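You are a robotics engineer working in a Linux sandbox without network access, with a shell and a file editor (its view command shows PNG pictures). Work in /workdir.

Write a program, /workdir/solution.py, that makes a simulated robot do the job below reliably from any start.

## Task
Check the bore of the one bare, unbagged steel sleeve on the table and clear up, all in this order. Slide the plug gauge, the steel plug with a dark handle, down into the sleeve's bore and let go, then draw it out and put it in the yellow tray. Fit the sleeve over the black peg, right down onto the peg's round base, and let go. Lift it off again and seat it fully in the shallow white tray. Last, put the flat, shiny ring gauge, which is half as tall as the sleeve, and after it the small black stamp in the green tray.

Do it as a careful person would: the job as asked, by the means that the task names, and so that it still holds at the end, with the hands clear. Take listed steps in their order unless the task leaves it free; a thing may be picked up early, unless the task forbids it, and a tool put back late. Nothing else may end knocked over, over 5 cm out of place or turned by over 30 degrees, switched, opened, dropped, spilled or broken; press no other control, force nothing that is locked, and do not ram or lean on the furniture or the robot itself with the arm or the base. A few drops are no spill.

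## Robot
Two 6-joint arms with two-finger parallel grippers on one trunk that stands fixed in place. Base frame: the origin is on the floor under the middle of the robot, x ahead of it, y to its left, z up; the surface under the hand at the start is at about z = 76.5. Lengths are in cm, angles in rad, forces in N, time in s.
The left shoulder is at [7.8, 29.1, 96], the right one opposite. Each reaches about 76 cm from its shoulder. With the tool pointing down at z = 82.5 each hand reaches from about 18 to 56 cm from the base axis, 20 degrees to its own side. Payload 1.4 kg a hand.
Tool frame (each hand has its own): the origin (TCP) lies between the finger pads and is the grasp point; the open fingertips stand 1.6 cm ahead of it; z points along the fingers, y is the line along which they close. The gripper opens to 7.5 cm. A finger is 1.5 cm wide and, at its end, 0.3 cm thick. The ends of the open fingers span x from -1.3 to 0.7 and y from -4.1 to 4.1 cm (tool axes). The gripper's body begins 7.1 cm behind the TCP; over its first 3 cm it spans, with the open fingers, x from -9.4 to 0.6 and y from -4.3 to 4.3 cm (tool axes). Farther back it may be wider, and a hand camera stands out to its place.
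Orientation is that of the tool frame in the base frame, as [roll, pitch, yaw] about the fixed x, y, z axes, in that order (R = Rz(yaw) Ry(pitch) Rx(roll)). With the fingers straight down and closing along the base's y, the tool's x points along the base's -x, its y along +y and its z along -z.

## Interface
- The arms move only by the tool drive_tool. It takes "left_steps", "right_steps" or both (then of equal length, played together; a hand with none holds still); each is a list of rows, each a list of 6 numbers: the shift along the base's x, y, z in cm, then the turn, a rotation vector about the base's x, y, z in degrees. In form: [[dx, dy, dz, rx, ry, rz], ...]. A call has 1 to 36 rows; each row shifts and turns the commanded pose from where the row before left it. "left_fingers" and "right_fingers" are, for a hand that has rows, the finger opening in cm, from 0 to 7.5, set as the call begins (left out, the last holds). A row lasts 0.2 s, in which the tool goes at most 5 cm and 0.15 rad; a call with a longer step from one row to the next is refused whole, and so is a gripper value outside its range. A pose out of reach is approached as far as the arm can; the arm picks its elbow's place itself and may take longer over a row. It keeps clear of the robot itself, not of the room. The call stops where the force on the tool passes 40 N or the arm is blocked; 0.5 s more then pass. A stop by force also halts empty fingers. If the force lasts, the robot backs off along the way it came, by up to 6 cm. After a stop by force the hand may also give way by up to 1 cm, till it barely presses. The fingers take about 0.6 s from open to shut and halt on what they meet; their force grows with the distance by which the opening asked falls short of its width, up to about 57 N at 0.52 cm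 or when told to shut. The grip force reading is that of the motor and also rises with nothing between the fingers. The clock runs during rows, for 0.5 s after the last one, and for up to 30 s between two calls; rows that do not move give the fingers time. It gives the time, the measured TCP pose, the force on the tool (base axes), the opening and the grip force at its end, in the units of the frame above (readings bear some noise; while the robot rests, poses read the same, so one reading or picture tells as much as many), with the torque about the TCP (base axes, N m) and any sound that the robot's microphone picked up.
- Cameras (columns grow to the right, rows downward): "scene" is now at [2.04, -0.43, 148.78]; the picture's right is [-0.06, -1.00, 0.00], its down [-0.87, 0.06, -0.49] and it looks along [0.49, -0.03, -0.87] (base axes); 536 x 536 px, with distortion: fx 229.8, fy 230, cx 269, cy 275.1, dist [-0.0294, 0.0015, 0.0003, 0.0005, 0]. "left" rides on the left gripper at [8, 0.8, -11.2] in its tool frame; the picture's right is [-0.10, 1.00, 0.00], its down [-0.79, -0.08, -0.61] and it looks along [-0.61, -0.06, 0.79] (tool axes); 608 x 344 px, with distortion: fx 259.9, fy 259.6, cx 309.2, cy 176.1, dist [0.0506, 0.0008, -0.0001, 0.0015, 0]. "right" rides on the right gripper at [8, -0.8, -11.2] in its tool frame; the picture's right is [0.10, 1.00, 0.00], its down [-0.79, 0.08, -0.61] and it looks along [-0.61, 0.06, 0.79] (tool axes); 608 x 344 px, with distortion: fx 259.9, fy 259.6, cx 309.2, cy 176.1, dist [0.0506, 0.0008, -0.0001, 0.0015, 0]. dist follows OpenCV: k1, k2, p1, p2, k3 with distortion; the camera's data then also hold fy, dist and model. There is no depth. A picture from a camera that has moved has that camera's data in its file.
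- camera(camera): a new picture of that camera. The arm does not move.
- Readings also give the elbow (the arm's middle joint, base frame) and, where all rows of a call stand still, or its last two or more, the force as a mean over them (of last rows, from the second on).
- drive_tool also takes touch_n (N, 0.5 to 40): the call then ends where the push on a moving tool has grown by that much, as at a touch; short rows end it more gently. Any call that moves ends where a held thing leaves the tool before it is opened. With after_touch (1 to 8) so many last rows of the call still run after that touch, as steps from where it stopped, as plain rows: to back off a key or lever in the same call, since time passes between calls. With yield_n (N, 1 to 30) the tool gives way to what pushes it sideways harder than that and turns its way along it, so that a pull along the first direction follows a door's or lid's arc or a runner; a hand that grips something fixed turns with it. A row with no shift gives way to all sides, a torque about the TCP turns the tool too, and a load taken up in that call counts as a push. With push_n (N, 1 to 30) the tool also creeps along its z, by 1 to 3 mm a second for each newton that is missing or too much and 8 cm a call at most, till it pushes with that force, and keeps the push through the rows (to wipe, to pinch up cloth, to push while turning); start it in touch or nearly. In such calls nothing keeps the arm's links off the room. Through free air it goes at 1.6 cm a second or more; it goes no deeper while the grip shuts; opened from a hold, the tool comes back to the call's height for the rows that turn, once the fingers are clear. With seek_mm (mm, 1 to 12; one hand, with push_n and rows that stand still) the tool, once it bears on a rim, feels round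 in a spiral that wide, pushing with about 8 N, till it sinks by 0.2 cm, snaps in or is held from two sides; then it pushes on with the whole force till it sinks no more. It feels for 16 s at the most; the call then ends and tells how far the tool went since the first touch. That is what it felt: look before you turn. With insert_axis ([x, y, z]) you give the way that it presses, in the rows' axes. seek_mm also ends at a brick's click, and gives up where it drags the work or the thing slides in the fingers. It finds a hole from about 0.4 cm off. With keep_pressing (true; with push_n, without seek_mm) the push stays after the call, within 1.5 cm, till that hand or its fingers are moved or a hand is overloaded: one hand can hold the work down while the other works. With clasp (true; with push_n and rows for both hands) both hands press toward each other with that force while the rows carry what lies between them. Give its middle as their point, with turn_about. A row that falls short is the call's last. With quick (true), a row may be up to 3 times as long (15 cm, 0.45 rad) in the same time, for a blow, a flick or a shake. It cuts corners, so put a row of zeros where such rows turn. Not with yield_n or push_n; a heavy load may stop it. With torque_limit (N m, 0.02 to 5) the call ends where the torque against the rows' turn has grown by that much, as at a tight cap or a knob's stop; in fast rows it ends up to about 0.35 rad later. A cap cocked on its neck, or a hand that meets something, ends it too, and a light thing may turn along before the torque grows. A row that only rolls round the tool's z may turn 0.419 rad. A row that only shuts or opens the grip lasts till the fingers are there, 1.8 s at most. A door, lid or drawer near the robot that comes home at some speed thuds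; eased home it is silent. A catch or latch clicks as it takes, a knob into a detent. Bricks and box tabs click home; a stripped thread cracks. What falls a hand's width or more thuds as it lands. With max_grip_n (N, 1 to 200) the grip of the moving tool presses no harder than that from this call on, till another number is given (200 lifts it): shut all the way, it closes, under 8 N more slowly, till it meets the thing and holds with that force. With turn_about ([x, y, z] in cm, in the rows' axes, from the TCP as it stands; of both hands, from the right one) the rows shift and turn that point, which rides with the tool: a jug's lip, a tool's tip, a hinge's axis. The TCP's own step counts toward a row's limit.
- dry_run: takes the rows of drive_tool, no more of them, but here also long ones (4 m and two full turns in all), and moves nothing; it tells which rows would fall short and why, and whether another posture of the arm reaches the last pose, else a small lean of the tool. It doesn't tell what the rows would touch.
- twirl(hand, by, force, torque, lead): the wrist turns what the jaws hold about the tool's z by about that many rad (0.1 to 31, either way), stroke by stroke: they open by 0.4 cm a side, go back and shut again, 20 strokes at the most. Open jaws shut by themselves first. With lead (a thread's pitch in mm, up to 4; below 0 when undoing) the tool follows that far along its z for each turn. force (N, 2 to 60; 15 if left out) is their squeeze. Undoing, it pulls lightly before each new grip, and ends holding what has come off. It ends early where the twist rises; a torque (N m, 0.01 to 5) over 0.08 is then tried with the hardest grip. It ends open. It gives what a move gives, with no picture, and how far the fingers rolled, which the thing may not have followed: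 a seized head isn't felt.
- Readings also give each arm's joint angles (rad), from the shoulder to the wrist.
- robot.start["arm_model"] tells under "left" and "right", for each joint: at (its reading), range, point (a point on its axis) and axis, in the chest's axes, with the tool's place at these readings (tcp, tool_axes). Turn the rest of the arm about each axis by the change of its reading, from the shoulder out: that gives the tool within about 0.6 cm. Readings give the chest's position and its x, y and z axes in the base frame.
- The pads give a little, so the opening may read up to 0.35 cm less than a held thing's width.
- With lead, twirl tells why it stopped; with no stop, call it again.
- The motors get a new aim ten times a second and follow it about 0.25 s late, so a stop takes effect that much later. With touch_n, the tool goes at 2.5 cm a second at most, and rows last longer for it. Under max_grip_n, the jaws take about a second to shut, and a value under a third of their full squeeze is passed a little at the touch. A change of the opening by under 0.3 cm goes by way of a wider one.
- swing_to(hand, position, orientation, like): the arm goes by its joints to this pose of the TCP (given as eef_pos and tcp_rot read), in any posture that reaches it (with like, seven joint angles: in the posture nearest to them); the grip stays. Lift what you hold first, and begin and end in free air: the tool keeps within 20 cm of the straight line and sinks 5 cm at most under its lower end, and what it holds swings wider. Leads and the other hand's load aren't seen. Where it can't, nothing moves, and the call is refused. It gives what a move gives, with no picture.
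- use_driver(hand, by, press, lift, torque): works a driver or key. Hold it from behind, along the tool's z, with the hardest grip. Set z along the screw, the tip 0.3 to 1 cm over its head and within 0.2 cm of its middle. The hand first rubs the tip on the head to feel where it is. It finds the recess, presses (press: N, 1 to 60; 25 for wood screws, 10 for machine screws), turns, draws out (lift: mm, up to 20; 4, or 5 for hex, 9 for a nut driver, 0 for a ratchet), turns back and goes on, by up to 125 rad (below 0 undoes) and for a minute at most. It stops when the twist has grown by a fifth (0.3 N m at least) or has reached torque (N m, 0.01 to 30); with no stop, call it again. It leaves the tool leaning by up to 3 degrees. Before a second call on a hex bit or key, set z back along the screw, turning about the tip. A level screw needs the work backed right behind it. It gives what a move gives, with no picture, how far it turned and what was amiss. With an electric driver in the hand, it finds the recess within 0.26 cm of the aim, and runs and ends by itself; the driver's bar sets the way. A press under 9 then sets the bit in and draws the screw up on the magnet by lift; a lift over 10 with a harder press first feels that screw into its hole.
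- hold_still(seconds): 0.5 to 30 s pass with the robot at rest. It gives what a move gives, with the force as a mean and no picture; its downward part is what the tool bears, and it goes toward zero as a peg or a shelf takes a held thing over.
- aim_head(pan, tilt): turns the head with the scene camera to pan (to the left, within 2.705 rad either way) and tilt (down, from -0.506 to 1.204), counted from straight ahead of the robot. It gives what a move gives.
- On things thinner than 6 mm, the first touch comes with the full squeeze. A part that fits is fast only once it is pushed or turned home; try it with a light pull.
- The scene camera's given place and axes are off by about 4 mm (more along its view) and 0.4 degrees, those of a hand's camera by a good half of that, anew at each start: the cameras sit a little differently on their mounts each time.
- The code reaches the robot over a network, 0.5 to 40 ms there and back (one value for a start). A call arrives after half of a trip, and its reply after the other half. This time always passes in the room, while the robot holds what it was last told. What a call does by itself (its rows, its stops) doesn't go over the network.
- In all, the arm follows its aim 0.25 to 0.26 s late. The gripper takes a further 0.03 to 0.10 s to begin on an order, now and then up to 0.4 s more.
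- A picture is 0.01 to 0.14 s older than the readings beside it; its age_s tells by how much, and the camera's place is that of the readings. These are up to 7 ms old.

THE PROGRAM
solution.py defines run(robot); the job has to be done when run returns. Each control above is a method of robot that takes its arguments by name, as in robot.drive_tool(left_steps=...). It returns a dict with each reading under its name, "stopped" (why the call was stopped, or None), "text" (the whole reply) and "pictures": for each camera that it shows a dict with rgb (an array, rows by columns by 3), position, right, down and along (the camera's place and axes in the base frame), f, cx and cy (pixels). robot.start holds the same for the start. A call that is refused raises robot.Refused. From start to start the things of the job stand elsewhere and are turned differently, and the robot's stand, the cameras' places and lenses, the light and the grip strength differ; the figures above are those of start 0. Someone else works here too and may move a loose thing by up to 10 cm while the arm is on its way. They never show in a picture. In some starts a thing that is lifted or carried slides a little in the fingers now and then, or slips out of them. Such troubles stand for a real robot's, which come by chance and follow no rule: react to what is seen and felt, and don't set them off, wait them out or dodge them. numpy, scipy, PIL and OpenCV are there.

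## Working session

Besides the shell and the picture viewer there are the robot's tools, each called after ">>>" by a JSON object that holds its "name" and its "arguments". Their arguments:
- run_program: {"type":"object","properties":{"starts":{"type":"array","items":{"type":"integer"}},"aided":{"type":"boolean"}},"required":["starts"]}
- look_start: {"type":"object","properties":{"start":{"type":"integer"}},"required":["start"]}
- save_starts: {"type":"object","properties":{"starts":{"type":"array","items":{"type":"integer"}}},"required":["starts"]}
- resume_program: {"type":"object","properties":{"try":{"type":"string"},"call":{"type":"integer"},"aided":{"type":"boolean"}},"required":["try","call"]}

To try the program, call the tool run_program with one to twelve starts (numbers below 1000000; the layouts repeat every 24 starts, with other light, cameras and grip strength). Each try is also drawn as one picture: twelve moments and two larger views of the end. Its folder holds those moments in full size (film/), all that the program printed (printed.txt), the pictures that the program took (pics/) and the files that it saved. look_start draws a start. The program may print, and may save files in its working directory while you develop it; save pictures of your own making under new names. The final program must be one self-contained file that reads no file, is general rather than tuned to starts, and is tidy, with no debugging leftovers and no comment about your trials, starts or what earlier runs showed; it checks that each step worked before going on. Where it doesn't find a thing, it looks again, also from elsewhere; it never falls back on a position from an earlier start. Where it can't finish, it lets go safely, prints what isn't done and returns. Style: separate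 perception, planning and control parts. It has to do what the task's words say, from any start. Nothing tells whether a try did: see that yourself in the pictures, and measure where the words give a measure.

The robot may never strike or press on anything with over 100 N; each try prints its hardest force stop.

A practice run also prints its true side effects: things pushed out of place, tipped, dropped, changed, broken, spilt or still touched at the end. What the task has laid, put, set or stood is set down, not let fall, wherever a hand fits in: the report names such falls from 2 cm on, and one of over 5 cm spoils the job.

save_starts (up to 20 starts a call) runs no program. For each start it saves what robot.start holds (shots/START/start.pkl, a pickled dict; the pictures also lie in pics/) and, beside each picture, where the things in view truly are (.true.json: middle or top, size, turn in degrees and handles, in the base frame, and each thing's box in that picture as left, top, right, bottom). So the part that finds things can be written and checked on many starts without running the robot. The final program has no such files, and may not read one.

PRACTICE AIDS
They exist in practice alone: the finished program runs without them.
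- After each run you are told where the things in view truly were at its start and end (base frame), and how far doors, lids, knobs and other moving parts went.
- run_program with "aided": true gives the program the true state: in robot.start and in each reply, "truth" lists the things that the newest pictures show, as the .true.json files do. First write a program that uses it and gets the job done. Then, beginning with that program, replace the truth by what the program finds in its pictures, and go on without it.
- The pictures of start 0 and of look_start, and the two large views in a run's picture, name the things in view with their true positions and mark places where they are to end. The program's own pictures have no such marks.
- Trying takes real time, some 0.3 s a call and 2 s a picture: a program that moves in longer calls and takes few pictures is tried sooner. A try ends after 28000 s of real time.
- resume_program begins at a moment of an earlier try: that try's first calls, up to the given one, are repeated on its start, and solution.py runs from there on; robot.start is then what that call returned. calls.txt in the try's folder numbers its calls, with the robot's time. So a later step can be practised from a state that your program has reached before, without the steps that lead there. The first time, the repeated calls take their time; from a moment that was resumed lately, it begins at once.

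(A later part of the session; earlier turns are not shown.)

```bash
cd /workdir; cat src/a_base.py
```

```text
"""Check a steel sleeve's bore with plug gauge and peg, then clear the bench.

Lengths are in cm and angles in rad. A pose is a 4 x 4 matrix in the base frame.
The file has five parts: geometry, perception, planning, control and the job itself.
"""
from contextlib import suppress
from dataclasses import dataclass

import cv2
import numpy as np
from scipy.spatial import ConvexHull
from scipy.spatial.transform import Rotation

TABLE = 76.5
UP = np.array([0.0, 0.0, 1.0])
DEG = np.pi / 180
OPEN = 7.5
HANDS = ("left", "right")


class Trouble(Exception):
    """A step did not work out; it may be tried again."""


class Unfound(Trouble):
    """A thing does not show from anywhere."""


class Lost(Trouble):
    """A step has to begin afresh, with an empty hand and a new look."""


# ======================================================================================
# Geometry
# ======================================================================================

def unit(v):
    return v / np.maximum(np.linalg.norm(v, axis=-1, keepdims=True), 1e-12)


def turn(rotvec):
    rotvec = np.asarray(rotvec, float)
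    return Rotation.from_rotvec(rotvec.reshape(-1, 3)).as_matrix().reshape(rotvec.shape + (3,))


def spin(axis, angles):
    return turn(np.multiply.outer(angles, axis))


def rotvec_of(matrix):
    return Rotation.from_matrix(matrix.reshape(-1, 3, 3)).as_rotvec().reshape(matrix.shape[:-1])


def angle_about(u, v, axis):
    return np.arctan2(np.cross(u, v) @ axis, (u * v).sum(-1) - (u @ axis) * (v @ axis))


def wrap(angle):
    return (angle + np.pi) % (2 * np.pi) - np.pi


def pose(place=(0, 0, 0), axes=np.eye(3)):
    """One pose, or a stack of them."""
    place, axes = np.asarray(place, float), np.asarray(axes, float)
    out = np.zeros(np.broadcast_shapes(place.shape[:-1], axes.shape[:-2]) + (4, 4))
    out[..., :3, :3], out[..., :3, 3], out[..., 3, 3] = axes, place, 1
    return out


def inverse(T):
    back = np.swapaxes(T[..., :3, :3], -1, -2)
    return pose(-(back @ T[..., :3, 3:])[..., 0], back)


def apply(T, points):
    return points @ np.swapaxes(T[..., :3, :3], -1, -2) + T[..., None, :3, 3]


def nudged(T, twist):
    """T shifted by twist[:3] and turned about its own origin by twist[3:]."""
    twist = np.asarray(twist, float)
    return pose(T[..., :3, 3] + twist[..., :3], turn(twist[..., 3:]) @ T[..., :3, :3])


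def twist_between(start, end):
    swing = rotvec_of(end[..., :3, :3] @ np.swapaxes(start[..., :3, :3], -1, -2))
    return np.concatenate([end[..., :3, 3] - start[..., :3, 3], swing], -1)


def raised(T, height):
    return pose(T[..., :3, 3] + np.multiply.outer(height, UP), T[..., :3, :3])


def standing(x, y, yaw=0.0, z=TABLE):
    return pose([x, y, z], spin(UP, yaw))


def lean_of(T):
    return np.arccos(np.clip(T[..., 2, 2], -1, 1))


def uprighted(T):
    """T turned the shortest way till its z points up."""
    return pose(T[:3, 3], turn(unit(np.cross(T[:3, 2], UP)) * lean_of(T)) @ T[:3, :3])


def apart(a, b):
    """Level distance between two poses."""
    return np.linalg.norm(a[..., :2, 3] - b[..., :2, 3], axis=-1)


def box(xs, ys, zs):
    return np.array([[x, y, z] for x in xs for y in ys for z in zs], float)


def arc(radius, z, start=-np.pi, end=np.pi, count=12):
    a = start + (end - start) * (np.arange(count) + 0.5) / count
    return np.c_[radius * np.cos(a), radius * np.sin(a), np.full(count, z)]


def section(half_x, half_y, corner, z):
    """Outline of a level rectangle with round corners, a circle if all three sizes agree."""
    count = 13 if corner > 1.4 else 5
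    rim = []
    for k, (sx, sy) in enumerate([(1, 1), (-1, 1), (-1, -1), (1, -1)]):
        a = (k + np.linspace(0, 1, count)) * np.pi / 2
        rim.append(np.c_[sx * (half_x - corner) + corner * np.cos(a),
                         sy * (half_y - corner) + corner * np.sin(a), np.full(count, z)])
    return np.concatenate(rim)


def disc(radius, z):
    return radius, radius, radius, z


class Solid:
    """A convex solid with sample points along its edges; it may be hollow and open above a height."""

    def __init__(self, corners, paint=None, spacing=0.5, hollow=np.inf):
        corners = np.unique(np.round(corners, 6), axis=0)
        hull = ConvexHull(corners)
        self.corners, self.paint, self.hollow = corners, paint, hollow
        self.faces = np.unique(np.round(hull.equations, 5), axis=0)
        rows = []
        for face, (triangle, others) in enumerate(zip(hull.simplices, hull.neighbors)):
            for k, other in enumerate(others):
                one, two = hull.equations[face, :3], hull.equations[other, :3]
                if other < face or one @ two > 0.99999:
                    continue
                a, b = corners[np.delete(triangle, k)]
                count = max(1, round(np.linalg.norm(b - a) / spacing))
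                rows += [[a + (b - a) * (i + 0.5) / count, unit(b - a), one, two] for i in range(count)]
        self.points, self.tangents, self.side_a, self.side_b = np.array(rows).transpose(1, 0, 2)
        self.sharp = (self.side_a * self.side_b).sum(1) < np.cos(50 * DEG)

    def span(self, eye, points, grow):
        """Where the rays from eye (0) through points (1) enter and leave the grown solid."""
        height = self.faces[:, :3] @ eye + self.faces[:, 3] - grow
        slope = (points - eye) @ self.faces[:, :3].T
        at = -height / np.where(np.abs(slope) < 1e-9, 1e-9, slope)
        return np.where(slope < 0, at, 0).max(1), np.where(slope >= 0, at, np.inf).min(1)

    def gap(self, points):
        return (points @ self.faces[:, :3].T + self.faces[:, 3]).max(-1)

    def covers(self, eye, points, margin):
        """Which points an eye sees in line with the solid, and which of them lie behind its surface."""
        enter, leave = self.span(eye, points, np.where(self.faces[:, 2] > 0.9, -0.1, margin))
        in_line, within = enter < leave, (enter < leave) & (leave > 1) & (points[:, 2] > self.hollow)
        within[within] = self.gap(eye + enter[within, None] * (points[within] - eye) - 0.3 * UP) < -0.25
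        return in_line, in_line & (enter < 1) & ~within


class Shape:
    """A thing made of stacked convex parts; the origin is the middle of its foot.

    parts: (paint, sections) each, a section being (half x, half y, corner radius, z).
    rings: (radius, z) of the edges that show through the mouth of its bore, the mouth first.
    shading: points that look light, then sets of points that look darker; if it is round, as seen from +x.
    shade: the most that the darker points have of the light ones' brightness.
    floor: height of the inner floor if it is a tray.
    crisp: how well its edges show, next to those of the other things.
    falls: ways in which it may lean or lie after a fall, as turns about x and y in degrees.
    """
    FACES = turn(np.array([(0, 0, 0), (90, 0, 0), (-90, 0, 0), (0, 90, 0), (0, -90, 0)]) * DEG)

    def __init__(self, parts, rings=(), shading=None, shade=0.85, floor=None, crisp=1.0, falls=()):
        self.parts = [np.array(sections, float) for _, sections in parts]
        hollow = (floor or (rings[-1][1] if rings else np.inf)) - 0.2
        self.solids = [Solid(np.concatenate([section(*s) for s in sections]), paint, 0.8 if floor else 0.5, hollow)
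                       for paint, sections in parts]
        self.rings, self.shading, self.shade, self.floor, self.crisp = rings, shading, shade, floor, crisp
        sections = np.concatenate(self.parts)
        self.half, self.height = sections[:, :2].max(0), sections[:, 3].max()
        self.round = self.half[0] == self.half[1]
        self.hull = np.concatenate([np.zeros((1, 3))] + [section(*s)[::2] for s in sections])
        self.falls = [self.rested(turn(np.r_[fall, 0] * DEG)) for fall in falls]

    def rested(self, axes):
        """Its pose with these axes on a floor, its middle over the origin."""
        middle = axes[:, 2] * self.height / 2
        return pose([-middle[0], -middle[1], -(self.hull @ axes[2]).min()], axes)

    def rest(self, place):
        """How it is set down from a pose: upright if it is round, else on the face that is lowest."""
        return self.rested(self.FACES[0 if self.round else (self.FACES[:, 2] @ place[2, :3]).argmax()])

    def toppled(self, place):
        return self.height > 2 * self.half[0] and lean_of(place) > 30 * DEG

    def gap(self, points):
        """About how far points in its own axes are from it; of a tray, from its wall."""
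        x, y, z = np.moveaxis(points, -1, 0)
        gaps = []
        for sections in self.parts:
            half_x, half_y, corner = (np.interp(z, sections[:, 3], sections[:, k]) for k in range(3))
            dx, dy = np.abs(x) - half_x + corner, np.abs(y) - half_y + corner
            side = np.hypot(np.maximum(dx, 0), np.maximum(dy, 0)) + np.minimum(np.maximum(dx, dy), 0) - corner
            side = np.abs(side + 0.1) - 0.1 if self.floor else side
            gaps.append(np.maximum(side, np.maximum(z - sections[-1, 3], sections[0, 3] - z)))
        return np.min(gaps, axis=0)


SHAPES = {
    "peg": Shape([("dark", [disc(4.97, 0), disc(4.97, 1.1), disc(4.87, 1.2)]),
                  ("grey", [disc(2.25, 1.23), disc(2.26, 4.97), disc(1.8, 5.8)])]),
    "yellow tray": Shape([("yellow", [(8.6, 5.1, 0.3, 0), (9.5, 6.0, 1.2, 3.45)])], floor=0.4),
    "green tray": Shape([("green", [(8.6, 5.1, 0.3, 0), (9.5, 6.0, 1.2, 3.45)])], floor=0.4),
    "white tray": Shape([("grey", [(8.25, 4.25, 0.3, 0), (9.0, 5.0, 1.1, 1.87)])], floor=0.35),
    "stamp": Shape([("grey", [(2.88, 1.38, 0.2, 0.35), (2.88, 1.38, 0.2, 1.78)]),
                    ("dark", [(2.42, 1.0, 0.38, 2.1), (2.58, 1.17, 0.55, 2.5), (2.58, 1.17, 0.55, 6.25),
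                              (2.42, 1.0, 0.38, 6.63), (2.14, 0.73, 0.11, 6.8)])],
                   shading=(section(4.6, 3.1, 1.4, 0), *(box([x], (-0.5, 0.5), (3, 4.5, 6)) for x in (-1.9, 1.9))),
                   shade=0.56, crisp=0.78, falls=[(90, 0), (0, 90), (60, 0), (15, 0)]),
    "ring": Shape([("grey", [disc(3.1, 0), disc(3.1, 1.83)])], rings=[(1.46, 1.83)],
                  shading=(arc(2.3, 1.83, count=20), arc(1.46, 1.0, 2.3, 4.0)), falls=[(12, 0), (35, 0)]),
    "sleeve": Shape([("grey", [disc(3.38, 0), disc(3.38, 3.3), disc(3.28, 3.42)])],
                    rings=[(3.28, 3.42), (2.32, 2.15)],
                    shading=(arc(3.1, 3.3), arc(2.3, 1.3, 1.85, 4.45), arc(0.8, 2.2)), falls=[(12, 0), (35, 0)]),
    "plug": Shape([("grey", [disc(2.22, 0), disc(2.29, 0.3), disc(2.29, 2.6)]),
                   ("dark", [disc(1.05, 2.9), disc(1.05, 10.85)])],
                  shading=(arc(1.75, 2.6, -2.0, 2.0), box([0], [0], np.linspace(5, 10, 8))), shade=0.42,
                  falls=[(12, 0), (40, 0), (68, 0), (95, 0)]),
}

# One finger in tool axes, with y counted outward from its pad.
FINGER_WAIST = np.array([[0.5, 0, -1.0], [0.5, 0.75, -1.0], [-3.1, 0.1, -1.0], [-3.1, 0.75, -1.0]])
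FINGER_TIP = np.r_[FINGER_WAIST, box((-0.7, 0.5), (0, 0.28), [1.6])]
FINGER_ROOT = np.r_[FINGER_WAIST, box((-7.3, 0.5), [2.5], [-5.3]), box((-9.1, 0.5), (0, 2.6), [-7.1])]
FINGERS = {side: [Solid(part * [1, side, 1], "dark", 0.3) for part in (FINGER_TIP, FINGER_ROOT)] for side in (-1, 1)}
PADS = np.array([[0.4, 0, 1.5], [-0.6, 0, 1.5], [0, 0, 0], [0.4, 0, -1.0], [-3.0, 0, -1.0]])
PALM = Solid(box((-9.4, 0.6), (-5.2, 5.2), (-12.0, -6.3)), spacing=1.0)
LENS = Solid(box((6.3, 10.0), (-2.3, 2.3), (-13.2, -9.7)), spacing=1.0)
PLATE = Solid(box((-7.0, 16.5), (-40.5, 40.5), (86.5, 89.5)), spacing=99)


def hand_solids(tool, opening):
    """The gripper and its camera as (solid, pose) pairs."""
    fingers = [(solid, tool @ pose([0, side * opening / 2, 0])) for side in FINGERS for solid in FINGERS[side]]
    return fingers + [(PALM, tool), (LENS, tool)]


class Chain:
    """Kinematics of one arm: yaw, three parallel pitch joints, wrist yaw and roll."""

    def __init__(self, model, chest):
        ranges = np.array(model["range"])
        moving = ranges[:, 1] > ranges[:, 0]
        self.ranges, self.rest = ranges[moving], np.array(model["at"])[moving]
        self.points = apply(chest, np.array(model["point"])[moving])
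        self.axes = unit(np.array(model["axis"])[moving] @ chest[:3, :3].T)
        self.tool = chest @ pose(model["tcp"], Rotation.from_matrix(np.array(model["tool_axes"]).T).as_matrix())
        self.wrist = self.points[4] + self.axes[4] * ((self.points[5] - self.points[4]) @ self.axes[4])
        self.foot = self.points[0]
        self.upper, self.fore = np.diff(self.points[1:4], axis=0)
        self.bend = angle_about(self.upper, self.fore, self.axes[2])

    def links(self, joints):
        """How each link has moved from the model's posture."""
        moves = [np.eye(4)]
        for k, (point, axis) in enumerate(zip(self.points, self.axes)):
            R = spin(axis, joints[..., k] - self.rest[k])
            moves.append(moves[-1] @ pose(point - R @ point, R))
        return moves[1:]

    def tool_at(self, joints):
        return self.links(joints)[-1] @ self.tool

    def solve(self, tools):
        """Joint angles for tool poses, and the length that the arm has to spare there."""
        P, A = self.points, self.axes
        moved = tools.reshape(-1, 4, 4) @ inverse(self.tool)
        wrist = apply(moved, self.wrist[None])[:, 0]
        swing = angle_about(self.wrist - P[0], wrist - P[0], A[0])
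        back = spin(A[0], -swing)
        rest, wrist = back @ moved[:, :3, :3], P[0] + (back @ (wrist - P[0])[..., None])[..., 0]
        roll_axis = rest @ A[5]
        sense = np.sign(np.cross(A[4], A[5]) @ A[1])
        yaw = sense * (np.arcsin(np.clip(roll_axis @ A[1], -1, 1)) - np.arcsin(A[5] @ A[1]))
        pitch = angle_about(spin(A[4], yaw) @ A[5], roll_axis, A[1])
        roll = rotvec_of(np.swapaxes(spin(A[1], pitch) @ spin(A[4], yaw), 1, 2) @ rest) @ A[5]
        span = wrist + spin(A[1], pitch) @ (P[3] - self.wrist) - P[1]
        a, b, c = np.linalg.norm(self.upper), np.linalg.norm(self.fore), np.linalg.norm(span, axis=1)
        elbow = np.arccos(np.clip((c * c - a * a - b * b) / (2 * a * b), -1, 1)) - self.bend
        shoulder = angle_about(self.upper + spin(A[2], elbow) @ self.fore, span, A[1])
        joints = self.rest + np.c_[swing, shoulder, elbow, pitch - shoulder - elbow, yaw, roll]
        middle, stack = self.ranges.mean(1), tools.shape[:-2]
        return (middle + wrap(joints - middle)).reshape(stack + (6,)), (a + b - c).reshape(stack)

    def room(self, joints):
        """The least angle to a joint's limit."""
        return np.minimum(joints - self.ranges[:, 0], self.ranges[:, 1] - joints).min(-1)

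    def within(self, joints):
        """The nearest joint angles that keep off the limits, and off a straight elbow."""
        low, high = (self.ranges + [0.05, -0.05]).T
        low[2] = self.rest[2] - self.bend + 0.23
        return np.clip(joints, low, high)

    def solids(self, joints):
        """Rough boxes round the links, for what they hide from a camera."""
        links = self.links(joints)
        ends = [apply(links[k], self.points[k][None])[0] for k in (0, 2, 3, 4)]
        ends.append(apply(links[5] @ self.tool, np.array([[-4.3, 0, -8.0]]))[0])
        across = links[0][:3, :3] @ self.axes[1]
        cube = box(*[(-1, 1)] * 3) @ np.array([across, np.cross(UP, across), UP])
        ends = [end + size * cube for end, size in zip(ends, (2.2, 3.0, 3.2, 3.2, 3.2))]
        return [(Solid(np.r_[a, b], spacing=99), np.eye(4)) for a, b in zip(ends, ends[1:])]
```

```bash
cd /workdir; cat src/b_view.py
```

```text
# ======================================================================================
# Perception: edges of known shapes in one picture
# ======================================================================================

CONTRAST = {"grey": 10.0, "dark": 25.0, "yellow": 25.0, "green": 12.0}
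BLURS = np.array([0.7, 1.0, 1.5, 2.2, 3.2, 4.5, 6.0])


def sample(image, pixels):
    """Bilinear look-up of any array of pixel places."""
    flat = pixels.reshape(-1, 2).astype(np.float32)
    count = len(flat)
    flat = np.concatenate([flat, np.zeros((1024 - count % 1024, 2), np.float32)]).reshape(-1, 1024, 2)
    values = cv2.remap(image, flat, None, cv2.INTER_LINEAR, borderMode=cv2.BORDER_CONSTANT)
    return values.reshape((-1,) + image.shape[2:])[:count].reshape(pixels.shape[:-1] + image.shape[2:])


def camera_pose(picture):
    axes = np.array([picture["right"], picture["down"], picture["along"]], float).T
    return pose(picture["position"], Rotation.from_matrix(axes).as_matrix())


class View:
    """A picture, its lens, the camera's given and estimated poses, and the robot's parts in the way."""

    def __init__(self, source, picture):
        self.source, self.lens = source, picture
        self.camera = self.given = camera_pose(picture)
        self.size = np.array(picture["rgb"].shape[1::-1])
        red, green, blue = cv2.split(picture["rgb"].astype(np.float32))
        grey, yellow, leafy = (red + green + blue) / 3, np.minimum(red, green) - blue, green - np.maximum(red, blue)
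        tint = 1.5 * np.maximum(np.maximum(yellow - 22, leafy - 5), 0)
        self.paint = {"grey": grey - tint, "dark": -grey - tint, "yellow": yellow, "green": leafy}
        self.arms, self.slopes = [], {}

    @property
    def eye(self):
        return self.camera[:3, 3]

    def scale(self, point):
        """Pixels to the centimetre at a point."""
        return self.lens["f"] / np.linalg.norm(point - self.eye)

    def pixels(self, seen):
        """Pixels of points given in camera axes."""
        depth = np.maximum(seen[..., 2], 0.5)
        x, y = np.clip(seen[..., 0] / depth, -2, 2), np.clip(seen[..., 1] / depth, -2, 2)
        k1, k2, p1, p2, k3 = self.lens.get("dist", np.zeros(5))
        r2 = x * x + y * y
        gain = 1 + r2 * (k1 + r2 * (k2 + r2 * k3))
        u = x * gain + 2 * p1 * x * y + p2 * (r2 + 2 * x * x)
        v = y * gain + p1 * (r2 + 2 * y * y) + 2 * p2 * x * y
        return np.stack([self.lens["f"] * u + self.lens["cx"],
                         self.lens.get("fy", self.lens["f"]) * v + self.lens["cy"]], -1)

    def blur_at(self, point):
        """The blur in pixels at which a thing's edges are compared with the picture."""
        return 0.7 if self.source == "scene" else max(1.0, 0.08 * self.scale(point))

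    def project(self, points):
        return self.pixels(apply(inverse(self.camera), points))

    def shows(self, points, blockers=(), dark=False):
        """Which points lie in the frame and clear of the blockers' (solid, pose) pairs.

        Dark points do not show against a dark blocker behind them either.
        """
        seen = apply(inverse(self.camera), points)
        at = self.pixels(seen)
        keep = (seen[:, 2] > 3) & (at > 3).all(1) & (at < self.size - 4).all(1)
        for solid, place in blockers:
            if keep.any():
                back, margin = inverse(place), min(2.5 / self.scale(place[:3, 3]), 0.6)
                in_line, hidden = solid.covers(apply(back, self.eye[None])[0], apply(back, points), margin)
                keep &= ~(hidden | (in_line & dark & (solid.paint == "dark")))
        return keep

    def slope(self, paint, blur):
        """Gradient of a paint, scaled so that a sharp step reads as its height."""
        blur = BLURS[np.abs(BLURS - blur).argmin()]
        if (paint, blur) not in self.slopes:
            smooth = cv2.GaussianBlur(self.paint[paint], (0, 0), blur)
            gain = np.sqrt(2 * np.pi * (blur ** 2 + 1)) / 8
            self.slopes[paint, blur] = cv2.merge([cv2.Sobel(smooth, -1, 1, 0, scale=gain),
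                                                  cv2.Sobel(smooth, -1, 0, 1, scale=gain)])
        return self.slopes[paint, blur]


@dataclass
class Contour:
    """Visible edge points of a thing in its own axes, with their outward normals in the picture.

    The weights give each paint the same say; they would add up to 1 if nothing were hidden.
    """
    points: np.ndarray
    normals: np.ndarray
    paints: np.ndarray
    weights: np.ndarray

    def __len__(self):
        return len(self.points)

    @property
    def share(self):
        return self.weights.sum()

    @property
    def roundness(self):
        """From 0 if all edges run one way to 0.5 if they run every way."""
        return np.linalg.eigvalsh(self.normals.T @ self.normals)[0] / max(len(self), 1)

    def only(self, which):
        return Contour(self.points[which], self.normals[which], self.paints[which], self.weights[which])

    def gradients(self, view, pixels, blur):
        """The picture's step across and along each edge, in units of its paint's contrast.

        The points run along the last axis but one. Steel may be lighter or darker than what
        is behind it; the other paints must fall off outward.
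        """
        across, along = np.zeros((2,) + pixels.shape[:-1], np.float32)
        for paint in np.unique(self.paints):
            which = self.paints == paint
            slope = sample(view.slope(paint, blur), pixels[..., which, :]) / CONTRAST[paint]
            nx, ny = self.normals[which].T
            step = -(slope[..., 0] * nx + slope[..., 1] * ny)
            across[..., which] = np.abs(step) if paint == "grey" else step
            along[..., which] = np.abs(slope[..., 0] * ny - slope[..., 1] * nx)
        return across, along

    def agreement(self, view, pixels, blur):
        """Up to 1: how far the picture has edges of the right way at these pixels."""
        across, along = self.gradients(view, pixels, blur)
        return np.maximum((across - along) / (np.abs(across) + along + 1), -0.2) @ self.weights / self.share

    def nearest_edges(self, view, pixels, reach):
        """Distance along each normal to the likeliest edge nearby, and how far to trust it."""
        steps = np.arange(-reach - 0.5, reach + 0.51, 0.5)
        across, along = self.gradients(view, pixels + steps[:, None, None] * self.normals, 0.7)
        strength = across * (across > 0.8 * along)
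        before, middle, after = strength[:-2], strength[1:-1], strength[2:]
        peaks = np.where((middle >= before) & (middle > after) & (before > 0) & (after > 0), middle, 0)
        best = (np.sqrt(peaks) * np.exp(-0.5 * (steps[1:-1, None] / (0.7 * reach)) ** 2)).argmax(0)
        low, top, high, found = (a[best, np.arange(len(best))] for a in (before, middle, after, peaks))
        offset = steps[1:-1][best] + 0.25 * (high - low) / np.maximum(2 * top - low - high, 1e-6)
        return np.where(found > 0, offset, 0), found ** 2 / (found ** 2 + 1)


def ring_edges(rings, eye):
    """Edges inside a bore that show through its mouth."""
    for radius, z in rings:
        mouth, top = rings[0]
        points, outward = arc(radius, z, count=40), arc(1, 0, count=40)
        exits = points + (eye - points) * (top - z) / max(eye[2] - z, 1e-3)
        seen = (np.linalg.norm(exits[:, :2], axis=1) < mouth + (0.01 if z == top else -0.12)) & (eye[2] > top)
        yield points[seen], np.cross(UP, outward[seen]), outward[seen], np.full(seen.sum(), "grey")


def solid_edges(solid, others, eye):
    """Outline of a solid, for steel also its front creases, where its thing leaves them in sight."""
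    sight = eye - solid.points
    front_a, front_b = (solid.side_a * sight).sum(1) > 0, (solid.side_b * sight).sum(1) > 0
    seen = (front_a != front_b) | (front_a & front_b & solid.sharp & (solid.paint == "grey"))
    for other in others:
        enter, leave = other.span(eye, solid.points[seen], 0.02)
        seen[seen] = ~((enter < leave) & ((enter < 1) | (other.paint == solid.paint)))
    outward = solid.side_a[seen] + solid.side_b[seen]
    return solid.points[seen], solid.tangents[seen], outward, np.full(seen.sum(), solid.paint)


def contour_of(view, solids, rings, at, blockers=()):
    """What the view should show of solids at a pose."""
    eye = apply(inverse(at), view.eye[None])[0]
    edges = [solid_edges(solid, [s for s in solids if s is not solid], eye) for solid in solids]
    points, tangents, outward, paints = map(np.concatenate, zip(*edges, *ring_edges(rings, eye)))
    keep = view.shows(apply(at, points), blockers, paints == "dark")
    here, ahead, out = (view.project(apply(at, (points + 0.02 * step)[keep])) for step in (0, tangents, outward))
    normals = unit(ahead - here)[:, ::-1] * [1, -1]
    normals *= np.where((normals * (out - here)).sum(1) < 0, -1, 1)[:, None]
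    _, kind, counts = np.unique(paints, return_inverse=True, return_counts=True)
    return Contour(points[keep], normals, paints[keep], 1 / (len(counts) * counts[kind[keep]]))


def shading_of(view, shape, places, blockers=()):
    """From 0 to 1 for each pose: seen from afar, is the thing lighter and darker where it should be?"""
    if shape.shading is None or view.source != "scene":
        return np.ones(len(places))
    eye = apply(inverse(places[0]), view.eye[None])[0]
    facing = places @ pose(axes=spin(UP, shape.round * np.arctan2(eye[1], eye[0])))
    levels = []
    for points in shape.shading:
        points = points[view.shows(apply(facing[0], points), blockers)]
        if len(points) < 3:
            return np.full(len(places), 0.7)
        levels.append(sample(view.paint["grey"], view.project(apply(facing, points))))
    light = levels[0].mean(1) - (2.0 * levels[0].std(1) if len(shape.rings) == 1 else 0)
    dark = np.max([level.mean(1) for level in levels[1:]], axis=0)
    return np.clip(1 + (shape.shade - dark / np.maximum(light, 1)) / 0.15, 0, 1)


def table_spots(step):
    return np.mgrid[-10:80:step, -75:75:step].transpose(1, 2, 0)


def on_table(spots, height=0.0):
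    return np.insert(spots, 2, TABLE + height, axis=-1)


def front_edge(view, blockers, behind):
    """The table's edge as normal and offset: the clearest line between the robot and some spots behind it."""
    spots = table_spots(0.5)
    top = cv2.GaussianBlur(sample(view.lens["rgb"].astype(np.float32), view.project(on_table(spots))), (0, 0), 1.5)
    slopes, spots = np.stack(np.gradient(top, axis=(0, 1)), -1).reshape(-1, 3, 2), spots.reshape(-1, 2)
    shown, lines = view.shows(on_table(spots), blockers), []
    for normal in arc(1, 0, -np.pi / 2, np.pi / 2, 120)[:, :2]:
        offsets = spots @ normal
        near = shown & (offsets > 0) & (offsets < (behind @ normal).min() - 4)
        across, along = (np.linalg.norm(slopes[near] @ way, axis=1) for way in (normal, normal[::-1] * [1, -1]))
        votes = np.bincount(offsets[near].astype(int), np.maximum(across - 2 * along, 0) / (across + along + 4), 1)
        lines.append((votes.max(), normal, votes.argmax() + 0.5))
    return max(lines, key=lambda line: line[0])[1:]


def scan(view, shape, rest, spots, step, blockers, count=5):
    """The likeliest poses of a thing that rests in a given way on one of the spots."""
    upright, size = lean_of(rest) < 0.1, np.abs(apply(rest, shape.hull)[:, :2]).max()
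    turns = [0.0] if upright and shape.round else np.arange(0, np.pi * (2 - upright), min(1.5 * step / size, 0.35))
    tiles = np.floor(spots / (0.14 * (view.eye[2] - TABLE) + 1))
    scores, places = [np.zeros(0)], [np.zeros((0, 4, 4))]
    for tile in np.unique(tiles, axis=0):
        inside = spots[(tiles == tile).all(1)]
        inside = np.r_[inside.mean(0)[None], inside]
        for angle in turns:
            stack = pose(on_table(inside), spin(UP, angle)) @ rest
            contour = contour_of(view, shape.solids, shape.rings, stack[0])
            if contour.share > 0.4:
                pixels = view.project(apply(stack, contour.points))
                score = contour.agreement(view, pixels, 0.55 * step * view.scale(stack[0, :3, 3]))
                scores.append(score * (0.5 + 0.5 * shading_of(view, shape, stack)))
                places.append(stack)
    scores, places, best = np.concatenate(scores), np.concatenate(places), []
    while len(best) < count and scores.max(initial=0) > 0.1:
        place = places[scores.argmax()]
        scores[apart(places, place) < 2.5] = 0
        if contour_of(view, shape.solids, shape.rings, place, blockers).share > 0.4:
            best.append(place)
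    return best
```

```bash
cd /workdir; cat src/c_world.py
```

```text
# ======================================================================================
# Perception: one joint estimate of the arms, the cameras and the things
# ======================================================================================

def spread_of(shift, swing):
    return np.r_[np.broadcast_to(shift, 3), np.broadcast_to(swing, 3)]


SLACK = spread_of(0.13, 0.35 * DEG)
SEEN, SEEN_AFAR, FOUND_CLOSE, ASKEW = 0.35, 0.22, 0.43, 0.06
SHIFTS = np.pad(np.mgrid[-1.5:1.5:25j, -1.5:1.5:25j].reshape(2, -1).T, ((0, 0), (0, 4)))
NEAR = 14.0
SLIDES = np.arange(-0.6, 6.1, 0.2)
SWINGS, WIDE_SWINGS = np.arange(-8, 9, 4) * DEG, np.arange(-40, 41, 4) * DEG
FIXTURES = ["peg", "yellow tray", "green tray", "white tray"]
FITS = {"plug": ("sleeve", 0.0), "sleeve": ("peg", 1.2)}
FOUND = {"peg": 0.36, "yellow tray": 0.42, "green tray": 0.42, "white tray": 0.5,
         "stamp": 0.53, "ring": 0.38, "sleeve": 0.3, "plug": 0.28}


def between_pads(name, helds):
    """Whether a thing at these poses in tool axes could be in the fingers' grip."""
    return SHAPES[name].gap(apply(inverse(helds), PADS)).min(-1) < 0


class Estimate:
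    """A Gaussian over named blocks of numbers."""
    STEP = 1e-4

    def __init__(self):
        self.mean, self.cov, self.slots = np.zeros(0), np.zeros((0, 0)), {}

    def fade(self, key, spread, keep=0.0):
        """Let a block forget: wholly, so that it is zero with that spread, or but for a part."""
        if key not in self.slots:
            self.slots[key] = slice(len(self.mean), len(self.mean) + len(spread))
            self.mean, self.cov = np.pad(self.mean, (0, len(spread))), np.pad(self.cov, (0, len(spread)))
        slot = self.slots[key]
        self.mean[slot] *= keep
        self.cov[slot] *= keep
        self.cov[:, slot] *= keep
        self.loosen(key, spread * np.sqrt(1 - keep ** 2))

    def set(self, key, mean, spread):
        self.fade(key, spread)
        self.mean[self.slots[key]] = mean

    def loosen(self, key, spread):
        """Add doubt: a spread for each number, or rows that each are one sigma of a joint change."""
        changes = np.diag(spread) if np.ndim(spread) == 1 else spread
        self.cov[self.slots[key], self.slots[key]] += changes.T @ changes

    def probes(self, state):
        """The state itself, then the state with each number changed a little."""
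        return state + self.STEP * np.eye(len(state) + 1, len(state), -1)

    def updated(self, state, slope, miss, weight):
        """Mean and covariance after measurements that miss by so much at this state."""
        info = slope.T @ (slope * weight[:, None])
        cov = np.linalg.solve(np.eye(len(state)) + self.cov @ info, self.cov)
        return self.mean + cov @ slope.T @ (weight * (miss + slope @ (state - self.mean))), (cov + cov.T) / 2


@dataclass
class Thing:
    """Where a thing is kept: its pose in its host's axes (a hand, another thing or none).

    One that is askew does not stand flat on its host, or does not hang straight in the hand.
    """
    host: str
    anchor: np.ndarray
    askew: bool = False
    missing: bool = False


class World:
    """What is known of the arms and the things.

    An arm's true pose differs from its reading by joint offsets, a shift of its base and
    some slack that changes as it moves; these are estimated along with the things' poses.
    """

    def __init__(self, start):
        chest = pose(start["chest position"], np.array(start["chest axes"]).T)
        self.chains = {hand: Chain(start["arm_model"][hand], chest) for hand in HANDS}
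        self.reading, self.opening, self.looked_from = {}, {}, {}
        self.things, self.left_at, self.doubted = {}, {}, []
        self.inward, self.front, self.back = np.zeros(2), -np.inf, np.inf
        self.estimate, self.random = Estimate(), np.random.default_rng(0)
        self.read(start)
        self.mounts = {hand: inverse(self.reading[hand]) @ camera_pose(start["pictures"][hand]) for hand in HANDS}
        self.estimate.fade("scene", spread_of([0.3, 0.3, 0.5], 0.35 * DEG))
        for name in SHAPES:
            self.estimate.fade(name, np.zeros(6))
        for hand in HANDS:
            self.estimate.fade((hand, "offsets"), np.full(6, 2.2 * DEG))
            self.estimate.fade((hand, "base"), np.full(3, 2.5))
            self.estimate.fade((hand, "slack"), SLACK)
            self.estimate.fade((hand, "mount"), spread_of(0.25, 0.3 * DEG))
            self.looked_from[hand] = self.joints(hand)
            probes = self.estimate.probes(self.estimate.mean)
            tips = self.tool(hand, probes)[:, :3, 3]
            slope = (tips[1:] - tips[0]).T / Estimate.STEP
            self.estimate.mean, self.estimate.cov = self.estimate.updated(probes[0], slope, np.zeros(3), np.ones(3))

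    def read(self, reply):
        for hand in HANDS:
            axes = Rotation.from_euler("xyz", reply[f"{hand}_tcp_rot"]).as_matrix()
            self.reading[hand] = pose(reply[f"{hand}_eef_pos"], axes)
            self.opening[hand] = float(reply[f"{hand}_opening"])

    # Poses, for the best estimate or for a stack of states.

    def part(self, key, states):
        return (self.estimate.mean if states is None else states)[..., self.estimate.slots[key]]

    def joints(self, hand):
        return self.chains[hand].solve(self.reading[hand])[0]

    def tool(self, hand, states=None, joints=None):
        """The tool's true pose, now or when the joints read as given."""
        joints = self.joints(hand) if joints is None else joints
        tool = self.chains[hand].tool_at(joints + self.part((hand, "offsets"), states))
        return pose(self.part((hand, "base"), states)) @ nudged(tool, self.part((hand, "slack"), states))

    def joints_for(self, hand, tools):
        """The joint readings that give true tool poses, and the length to spare."""
        tools = nudged(pose(-self.part((hand, "base"), None)) @ tools, -self.part((hand, "slack"), None))
        joints, spare = self.chains[hand].solve(tools)
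        return joints - self.part((hand, "offsets"), None), spare

    def place(self, name, states=None):
        """The pose of a thing or a hand; with no name, that of the table's top."""
        if name is None:
            return standing(0, 0)
        if name in HANDS:
            return self.tool(name, states)
        thing = self.things[name]
        return self.place(thing.host, states) @ nudged(thing.anchor, self.part(name, states))

    def camera(self, view, states=None):
        if view.source == "scene":
            return view.given @ nudged(np.eye(4), self.part("scene", states))
        mount = nudged(self.mounts[view.source], self.part((view.source, "mount"), states))
        return self.tool(view.source, states) @ mount

    def put(self, name, host, place, shift, askew=False):
        """Note anew where a thing is, give or take a shift."""
        self.things[name] = Thing(host, inverse(self.place(host)) @ place, askew)
        self.estimate.fade(name, np.zeros(6))
        self.estimate.loosen(name, self.play(name, shift))

    def centre(self, name, other):
        """Note that a standing thing has followed another that is fitted to it."""
        shift = (self.place(other) - self.place(name))[:3, 3] * [1, 1, 0]
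        self.things[name].anchor[:3, 3] += shift @ self.place(self.things[name].host)[:3, :3]
        self.estimate.loosen(name, self.play(name, 0.15))

    def load(self, hand):
        return next((name for name, thing in self.things.items() if thing.host == hand), None)

    def grounded(self, name, floor=0.0):
        """The pose of a thing once it rests right below where it is, on a floor so high."""
        rest = SHAPES[name].rest(self.place(name))
        frame = uprighted(self.place(name) @ inverse(rest))
        return raised(frame, TABLE + floor - frame[2, 3]) @ rest

    def release(self, name, host, place, shift):
        """Note that a thing has left a hand."""
        self.put(name, host, place, shift)
        self.left_at[name] = place

    def lose(self, name):
        """Note that a thing has fallen, and suppose it right below."""
        self.release(name, *self.resting(name, self.grounded(name)), 0.5)
        self.things[name].missing = True

    def play(self, name, shift):
        """The ways in which a thing may have moved by about so much, as rows of twists.

        In the fingers it mostly slides down, and it may swing about the line between the pads.
        """
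        shape, thing = SHAPES[name], self.things[name]
        if thing.host in HANDS:
            down, swing = -self.tool(thing.host)[2, :3], np.array([0, 0.12, 0])
            return shift * np.r_[[np.r_[down, 0, 0, 0], np.r_[np.cross(swing, thing.anchor[:3, 3]), swing]],
                                 np.diag(spread_of(0.15, 0.02))]
        if thing.askew:
            swings = 0.15 * np.eye(3)
            return shift * np.r_[np.eye(3, 6), np.c_[np.cross(thing.anchor[:3, 2] * shape.height / 2, swings), swings]]
        return shift * np.diag([1, 1, 0.02, 0, 0, 0 if shape.round else 1 / shape.half[0]])

    # Matching the estimate with a picture.

    def blockers(self, view, name, state=None):
        """The solids that may hide a thing."""
        solids = [(PLATE, np.eye(4))] + view.arms
        for hand in HANDS if view.source == "scene" else [view.source]:
            solids += hand_solids(self.tool(hand, state), self.opening[hand])[:6 if view.source == "scene" else 5]
        for other, thing in self.things.items():
            if other != name and not thing.missing:
                solids += [(solid, self.place(other, state)) for solid in SHAPES[other].solids]
        return solids

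    def contour(self, view, name, state):
        view.camera, shape = self.camera(view, state), SHAPES[name]
        return contour_of(view, shape.solids, shape.rings, self.place(name, state), self.blockers(view, name, state))

    def score(self, view, name, state):
        """How well the picture bears out a thing's pose, and the share of it that is in sight."""
        contour, place, host = self.contour(view, name, state), self.place(name, state), self.things[name].host
        if len(contour) < 10:
            return 0.0, 0.0
        if host in HANDS and not between_pads(name, inverse(self.tool(host, state)) @ place):
            return 0.0, contour.share
        edges = contour.agreement(view, view.project(apply(place, contour.points)), view.blur_at(place[:3, 3]))
        if host is None:
            edges *= 0.5 + 0.5 * shading_of(view, SHAPES[name], place[None], self.blockers(view, name, state))[0]
        return edges / SHAPES[name].crisp, contour.share

    def climb(self, view, names, state, basis, count):
        """Cross-entropy search for the state that best fits the edges; basis rows are one sigma long."""
        middle, cov = np.zeros(len(basis)), np.eye(len(basis))
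        for stage in range(7):
            offsets = self.random.multivariate_normal(middle, cov, count if stage == 0 else max(count // 4, 120))
            states = state + offsets @ basis
            back, tracks = inverse(self.camera(view, states)), []
            for name in names:
                contour = self.contour(view, name, state + middle @ basis)
                if len(contour) >= 10:
                    tracks.append((contour, view.pixels(apply(back @ self.place(name, states), contour.points))))
            if not tracks:
                break
            scatter = np.median(np.concatenate([pixels.std(0).max(1) for _, pixels in tracks]))
            scores = sum(len(c) * c.agreement(view, pixels, 0.5 * scatter) for c, pixels in tracks)
            best = offsets[np.argsort(-scores)[:14]]
            middle, cov = best.mean(0), 1.2 * np.cov(best.T) + 0.06 * cov
            if scatter < 1.2:
                break
        return state + middle @ basis

    def nudge(self, view, name, state, cov):
        """Search one thing's pose alone."""
        sizes, ways = np.linalg.eigh(cov)
        basis = np.zeros((6, len(state)))
        basis[:, self.estimate.slots[name]] = (ways * np.sqrt(np.maximum(sizes, 0))).T
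        return self.climb(view, [name], state, basis, 300)

    def refine(self, view, name, state, shift):
        play = self.play(name, shift)
        return self.nudge(view, name, state, play.T @ play)

    def marks(self, names):
        return [name for name in names if not self.things[name].missing and self.things[name].host not in HANDS]

    def lock_on(self, view, names):
        """Search the camera's pose, then that of each thing, as far as they are in doubt."""
        state, cov = self.estimate.mean, self.estimate.cov
        cameras = self.camera(view, self.estimate.probes(state))
        slope = twist_between(cameras[0], cameras[1:]).T / Estimate.STEP
        doubt = slope @ cov @ slope.T
        basis = np.linalg.solve(np.linalg.cholesky(doubt), slope @ cov)
        count, rounds = (3000, 6) if doubt[3:, 3:].trace() > (2 * DEG) ** 2 else (500, 3)
        tries = [self.climb(view, self.marks(names), state, 1.3 * basis, count) for _ in range(rounds)]
        state = max(tries, key=lambda tried: self.support(view, names, tried))
        for name in names:
            slot = self.estimate.slots[name]
            state = self.nudge(view, name, state, 2 * (cov - basis.T @ basis)[slot, slot])
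        return state

    def support(self, view, names, state):
        """How well the picture bears out the standing things taken together; not a number if none is in sight."""
        marks = [self.score(view, name, state) for name in self.marks(names)]
        scores, shares = np.array([mark for mark in marks if mark[1] > 0.25] or [(np.nan, 1.0)]).T
        return scores @ shares / shares.sum()

    def lock_afresh(self, view, names, state):
        """Search again with more doubt about the arm, and keep that doubt if it helps."""
        cov = self.estimate.cov.copy()
        self.estimate.loosen((view.source, "offsets"), np.full(6, 1.5 * DEG))
        for name in self.marks(names):
            self.estimate.loosen(name, self.play(name, 0.3))
        other = self.lock_on(view, names)
        note("RELOCK", self.support(view, names, other), self.support(view, names, state))
        if self.support(view, names, other) > SEEN + 0.08:
            return other
        self.estimate.cov = cov
        return state

    def slides(self, view, name, state):
        """States that fit the picture best with a held thing slid down or swung in the fingers."""
        tool, anchor, slot = self.tool(view.source, state), self.things[name].anchor, self.estimate.slots[name]
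        slid = pose(np.outer(SLIDES, -tool[2, :3])) @ inverse(tool) @ self.place(name, state)
        blur, choices = 3 * view.blur_at(tool[:3, 3]), []
        for swing in WIDE_SWINGS if self.things[name].askew else SWINGS:
            helds = pose(axes=spin(np.array([0, 1.0, 0]), swing)) @ slid
            helds = helds[between_pads(name, helds)]
            if len(helds):
                states = np.tile(state, (len(helds), 1))
                states[:, slot] = twist_between(anchor, helds)
                contour = self.contour(view, name, states[len(helds) // 3])
                scores = contour.agreement(view, view.project(apply(tool @ helds, contour.points)), blur)
                choices.append((scores.max() - 0.1 * abs(swing), states[scores.argmax()]))
        near = self.play(name, 1.0) * np.r_[0.3, 0.6, np.full(6, 0.6)][:, None]
        best = sorted(choices, key=lambda choice: -choice[0])[:4]
        return [self.nudge(view, name, other, near.T @ near) for other in [state] + [other for _, other in best]]

    def shifts(self, view, name, state):
        """The state that fits the picture best with a standing thing shifted a little."""
        contour, states = self.contour(view, name, state), np.tile(state, (len(SHIFTS), 1))
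        states[:, self.estimate.slots[name]] += SHIFTS
        places = self.place(name, states)
        scores = contour.agreement(view, view.project(apply(places, contour.points)), view.blur_at(places[0, :3, 3]))
        return [self.refine(view, name, states[scores.argmax()], 0.1)]

    def follow(self, view, name, state):
        """Take a thing at the fingers to have slid or shifted only if the picture clearly says so."""
        (score, share), held = self.score(view, name, state), self.things[name].host in HANDS
        if not held and (share < 0.3 or SHAPES[name].floor or apart(self.place(name), self.tool(view.source)) > 10):
            return state
        others = (self.slides if held else self.shifts)(view, name, state)
        scores, shares = np.array([self.score(view, name, other) for other in others]).T
        scores *= np.sqrt(np.minimum(shares / max(share, 0.1), 1))
        if max(scores) < (1.15 * max(score, 0.1) + 0.05 if held else max(score, SEEN) + 0.05):
            return state
        best = others[np.argmax(scores)]
        note("FOLLOW", name, score, max(scores), self.part(name, best - state))
        self.estimate.loosen(name, self.play(name, 1.0 if held else 0.5 * np.linalg.norm(self.part(name, best - state))))
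        return best

    def fit(self, view, names, state):
        """Update the estimate from the edges of things, and of the empty fingers."""
        hand = view.source
        for reach in (3, 2, 2) if hand in HANDS else (1.5, 1.5):
            probes = self.estimate.probes(state)
            back = inverse(self.camera(view, probes))
            tracks = [(self.contour(view, name, state), self.place(name, probes), 1.0 if SHAPES[name].floor else 0.5, reach)
                      for name in names]
            if hand in HANDS and not self.load(hand):
                for side, solids in FINGERS.items():
                    places = self.tool(hand, probes) @ pose([0, side * self.opening[hand] / 2, 0])
                    contour = contour_of(view, solids, (), places[0])
                    tracks.append((contour.only(contour.points[:, 2] > -0.9), places, 1.0, reach ** 2 - 1))
            rows = []
            for contour, places, noise, far in tracks:
                if len(contour) >= 6:
                    pixels = view.pixels(apply(back @ places, contour.points))
                    miss, trust = contour.nearest_edges(view, pixels[0], far)
                    weight = trust / (1 + (2.5 * miss / far) ** 2)
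                    weight *= min(1.0, 16 / max(weight.sum(), 1)) / noise ** 2
                    rows.append((((pixels[1:] - pixels[0]) * contour.normals).sum(-1).T / Estimate.STEP, miss, weight))
            if not rows:
                return
            state, cov = self.estimate.updated(state, *map(np.concatenate, zip(*rows)))
        self.estimate.mean, self.estimate.cov = state, cov
        view.camera = self.camera(view)

    def observe(self, source, picture):
        """Take in a picture. Returns its view and the names of the things that it bears out."""
        view, travel = View(source, picture), 0.0
        if source == "scene":
            view.arms = [solid for hand in HANDS for solid in self.chains[hand].solids(self.joints(hand))]
        else:
            self.reading[source] = view.given @ inverse(self.mounts[source])
            travel = np.abs(self.joints(source) - self.looked_from[source]).sum()
            self.estimate.fade((source, "slack"), SLACK, np.exp(-0.03 - travel))
            self.estimate.loosen((source, "offsets"), np.full(6, 0.08 * DEG * np.sqrt(travel)))
            self.looked_from[source] = self.joints(source)
        names = self.marks(self.things) if source == "scene" else \
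            [name for name, thing in self.things.items() if thing.host not in HANDS or thing.host == source]
        for name in names:
            self.estimate.loosen(name, self.play(name, 0.03))
        state, seen = self.lock_on(view, names), []
        if source in HANDS and self.support(view, names, state) < SEEN:
            state = self.lock_afresh(view, names, state)
        for name in names if source in HANDS else ():
            state = self.follow(view, name, state)
        for name in names:
            thing, (score, share) = self.things[name], self.score(view, name, state)
            enough = SEEN_AFAR if source == "scene" or thing.host == source else SEEN
            if share > 0.18 and score > enough + 0.12 * thing.missing:
                seen.append(name)
                thing.missing = False
            else:
                state[self.estimate.slots[name]] = self.part(name, None)
                thing.missing |= share > 0.5 and score < 0.55 * enough and thing.host not in HANDS
        self.fit(view, seen, state)
        return view, seen

    # Finding things.

    def distance(self, spots):
        """How far spots on the table are from the nearer arm's foot."""
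        return np.min([np.linalg.norm(spots - chain.foot[:2], axis=1) for chain in self.chains.values()], axis=0)

    def bound(self, view):
        """Note the strip that the work lies in: from the table's edge to the last tray. Stock stands behind it."""
        places = np.array([self.place(name)[:2, 3] for name in self.things])
        self.inward, edge = front_edge(view, self.blockers(view, None), places)
        self.front, self.back = edge - 2, max((places @ self.inward).max() + 2, edge + 30)

    def free_spots(self, view, name, step, near, crowded=False):
        """Places in the strip, within reach and in sight; unless they may be crowded, where no other thing stands."""
        spots = table_spots(step).reshape(-1, 2)
        spots = spots[self.distance(spots) < 72 if near is None else np.linalg.norm(spots - near[:2, 3], axis=1) < NEAR]
        spots = spots[(spots @ self.inward > self.front) & (spots @ self.inward < self.back + 10 * (name in FIXTURES))]
        points = on_table(spots, 0.5)
        free = view.shows(points, [(PLATE, np.eye(4))])
        for other, thing in self.things.items():
            if other != name and not thing.missing and thing.host is None and not crowded:
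                local, shape = apply(inverse(self.place(other)), points), SHAPES[other]
                free &= shape.gap(local) > 0.7 * SHAPES[name].half[1]
                if SHAPES[name].floor:
                    free &= (np.abs(local[:, :2]) > shape.half).any(1)
        return spots[free]

    def resting(self, name, place):
        """What a thing found at a pose on the table rests on, and its pose there."""
        host, seat = FITS.get(name, (None, 0))
        if host in self.things and apart(place, self.place(host)) < 1.0 and lean_of(place) < 0.1:
            return host, raised(self.place(host), seat)
        for other, thing in self.things.items():
            shape, local = SHAPES[other], (inverse(self.place(other)) @ place)[:2, 3]
            if shape.floor and not SHAPES[name].floor and not thing.missing and (np.abs(local) < shape.half).all():
                return other, raised(place, shape.floor)
        return None, place

    def doubt(self, view, name):
        """A close look has not borne a thing out: if it should have, note that it is not there."""
        if self.score(view, name, None)[1] > 0.4:
            self.things[name].missing = True
            if self.things[name].host is None or self.things[name].askew:
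                self.doubted.append((name, self.place(name)))

    def trust(self, name, place):
        """Less than 1 for a place out of easy reach; nothing where a close look has shown that a thing is not."""
        if any(other == name and apart(place, empty) < 2.0 for other, empty in self.doubted):
            return 0.0
        return 1 - (0 if SHAPES[name].floor else 0.35) * np.clip((self.distance(place[None, :2, 3])[0] - 55) / 12, 0, 1)

    def guesses(self, view, name, near):
        """Where a thing may stand by a coarse scan of a picture, as host, pose and doubt."""
        shape, step = SHAPES[name], 1.0 if SHAPES[name].floor else 0.5
        places = scan(view, shape, np.eye(4), self.free_spots(view, name, step, near), step, self.blockers(view, name))
        guesses = [(*self.resting(name, place), 0.7 * step) for place in places]
        host, seat = FITS.get(name, (None, 0))
        if name in self.things and host in self.marks(self.things):
            guesses.append((host, raised(self.place(host), seat), 0.03))
        return guesses

    def guesses_askew(self, view, name):
        """Where a thing may lean or lie round the place where it left the hand, or stick part way in its fit."""
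        shape, blockers = SHAPES[name], self.blockers(view, name)
        spots = self.free_spots(view, name, 1.0, self.left_at[name], crowded=True)
        guesses = [(*self.resting(name, place), 0.8, True)
                   for rest in shape.falls for place in scan(view, shape, rest, spots, 1.0, blockers)]
        host, seat = FITS.get(name, (None, 0))
        if host in self.marks(self.things) and apart(self.place(host), self.left_at[name]) < NEAR:
            guesses += [(host, raised(self.place(host), z), 0.3, True) for z in np.arange(seat + 1, SHAPES[host].height)]
        return guesses

    def gaps(self, points, ignore):
        """How far points are from the robot's base plate and from the standing things not ignored."""
        out = PLATE.gap(points)
        for name, thing in self.things.items():
            if name not in ignore and thing.host not in HANDS:
                out = np.minimum(out, SHAPES[name].gap(apply(inverse(self.place(name)), points)))
        return out

    def oddness(self, name, place):
        """By about how far a fallen thing would sink into the table or into others, or hang in the air."""
        shape = SHAPES[name]
        points = apply(place, np.concatenate([solid.points for solid in shape.solids]))
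        low = points[:, 2].min() - TABLE
        sunk = -min(low, self.gaps(points, [name, *FITS.get(name, ())]).min())
        lying = shape.toppled(place) and lean_of(place) > 80 * DEG
        afloat = min(self.gaps(points, [name]).min(), low if lying else np.inf)
        return np.clip(max(sunk - 0.3, afloat - 0.6), 0, 3)

    def weigh(self, view, name, host, place, shift, askew=False):
        """Refine a guess. Returns how well the picture bears it out, and the guess as refined."""
        self.put(name, host, place, 0.0, askew)
        state = self.estimate.mean
        for size in (shift, 0.6 * shift, 0.3 * shift) if askew else [shift]:
            state = self.refine(view, name, state, size)
        (score, share), place = self.score(view, name, state), self.place(name, state)
        score *= min(1.0, share + (0.15 if host is None or askew else 0.45))
        score *= self.trust(name, place) if view.eye[2] > TABLE + 35 or score < FOUND_CLOSE else 1
        if askew:
            score *= min(1.0, self.contour(view, name, state).roundness / 0.18)
            score -= ASKEW + 0.25 * self.oddness(name, place)
        return score, host, place, 1.0 if askew else 4 * shift, askew

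    def search(self, view, name, near=None, fallen=False, least=FOUND_CLOSE):
        """Look for a thing all over a picture, or near a pose; note its place if it is there."""
        thing = self.things.get(name)
        before = thing and (thing.host, self.place(name), 0.3, thing.askew)
        view.camera = self.camera(view)
        guesses = self.guesses(view, name, near) + ([before] + self.guesses_askew(view, name) if fallen else [])
        finds = [self.weigh(view, name, *guess) for guess in guesses]
        note("finds", name, [(round(float(f[0]), 2), f[1], f[2][:3, 3].round(1).tolist(), round(lean_of(f[2]) / DEG)) for f in sorted(finds, key=lambda f: -f[0])[:3]]); self.finds = finds
        score, *found = max(finds, key=lambda find: find[0], default=(0.0,))
        if score > (FOUND[name] if view.source == "scene" else least):
            self.put(name, *found)
            self.fit(view, [name], self.estimate.mean)
            return True
        if before:
            self.put(name, *before)
            self.things[name].missing = True
        else:
            self.things.pop(name, None)
        return False
```

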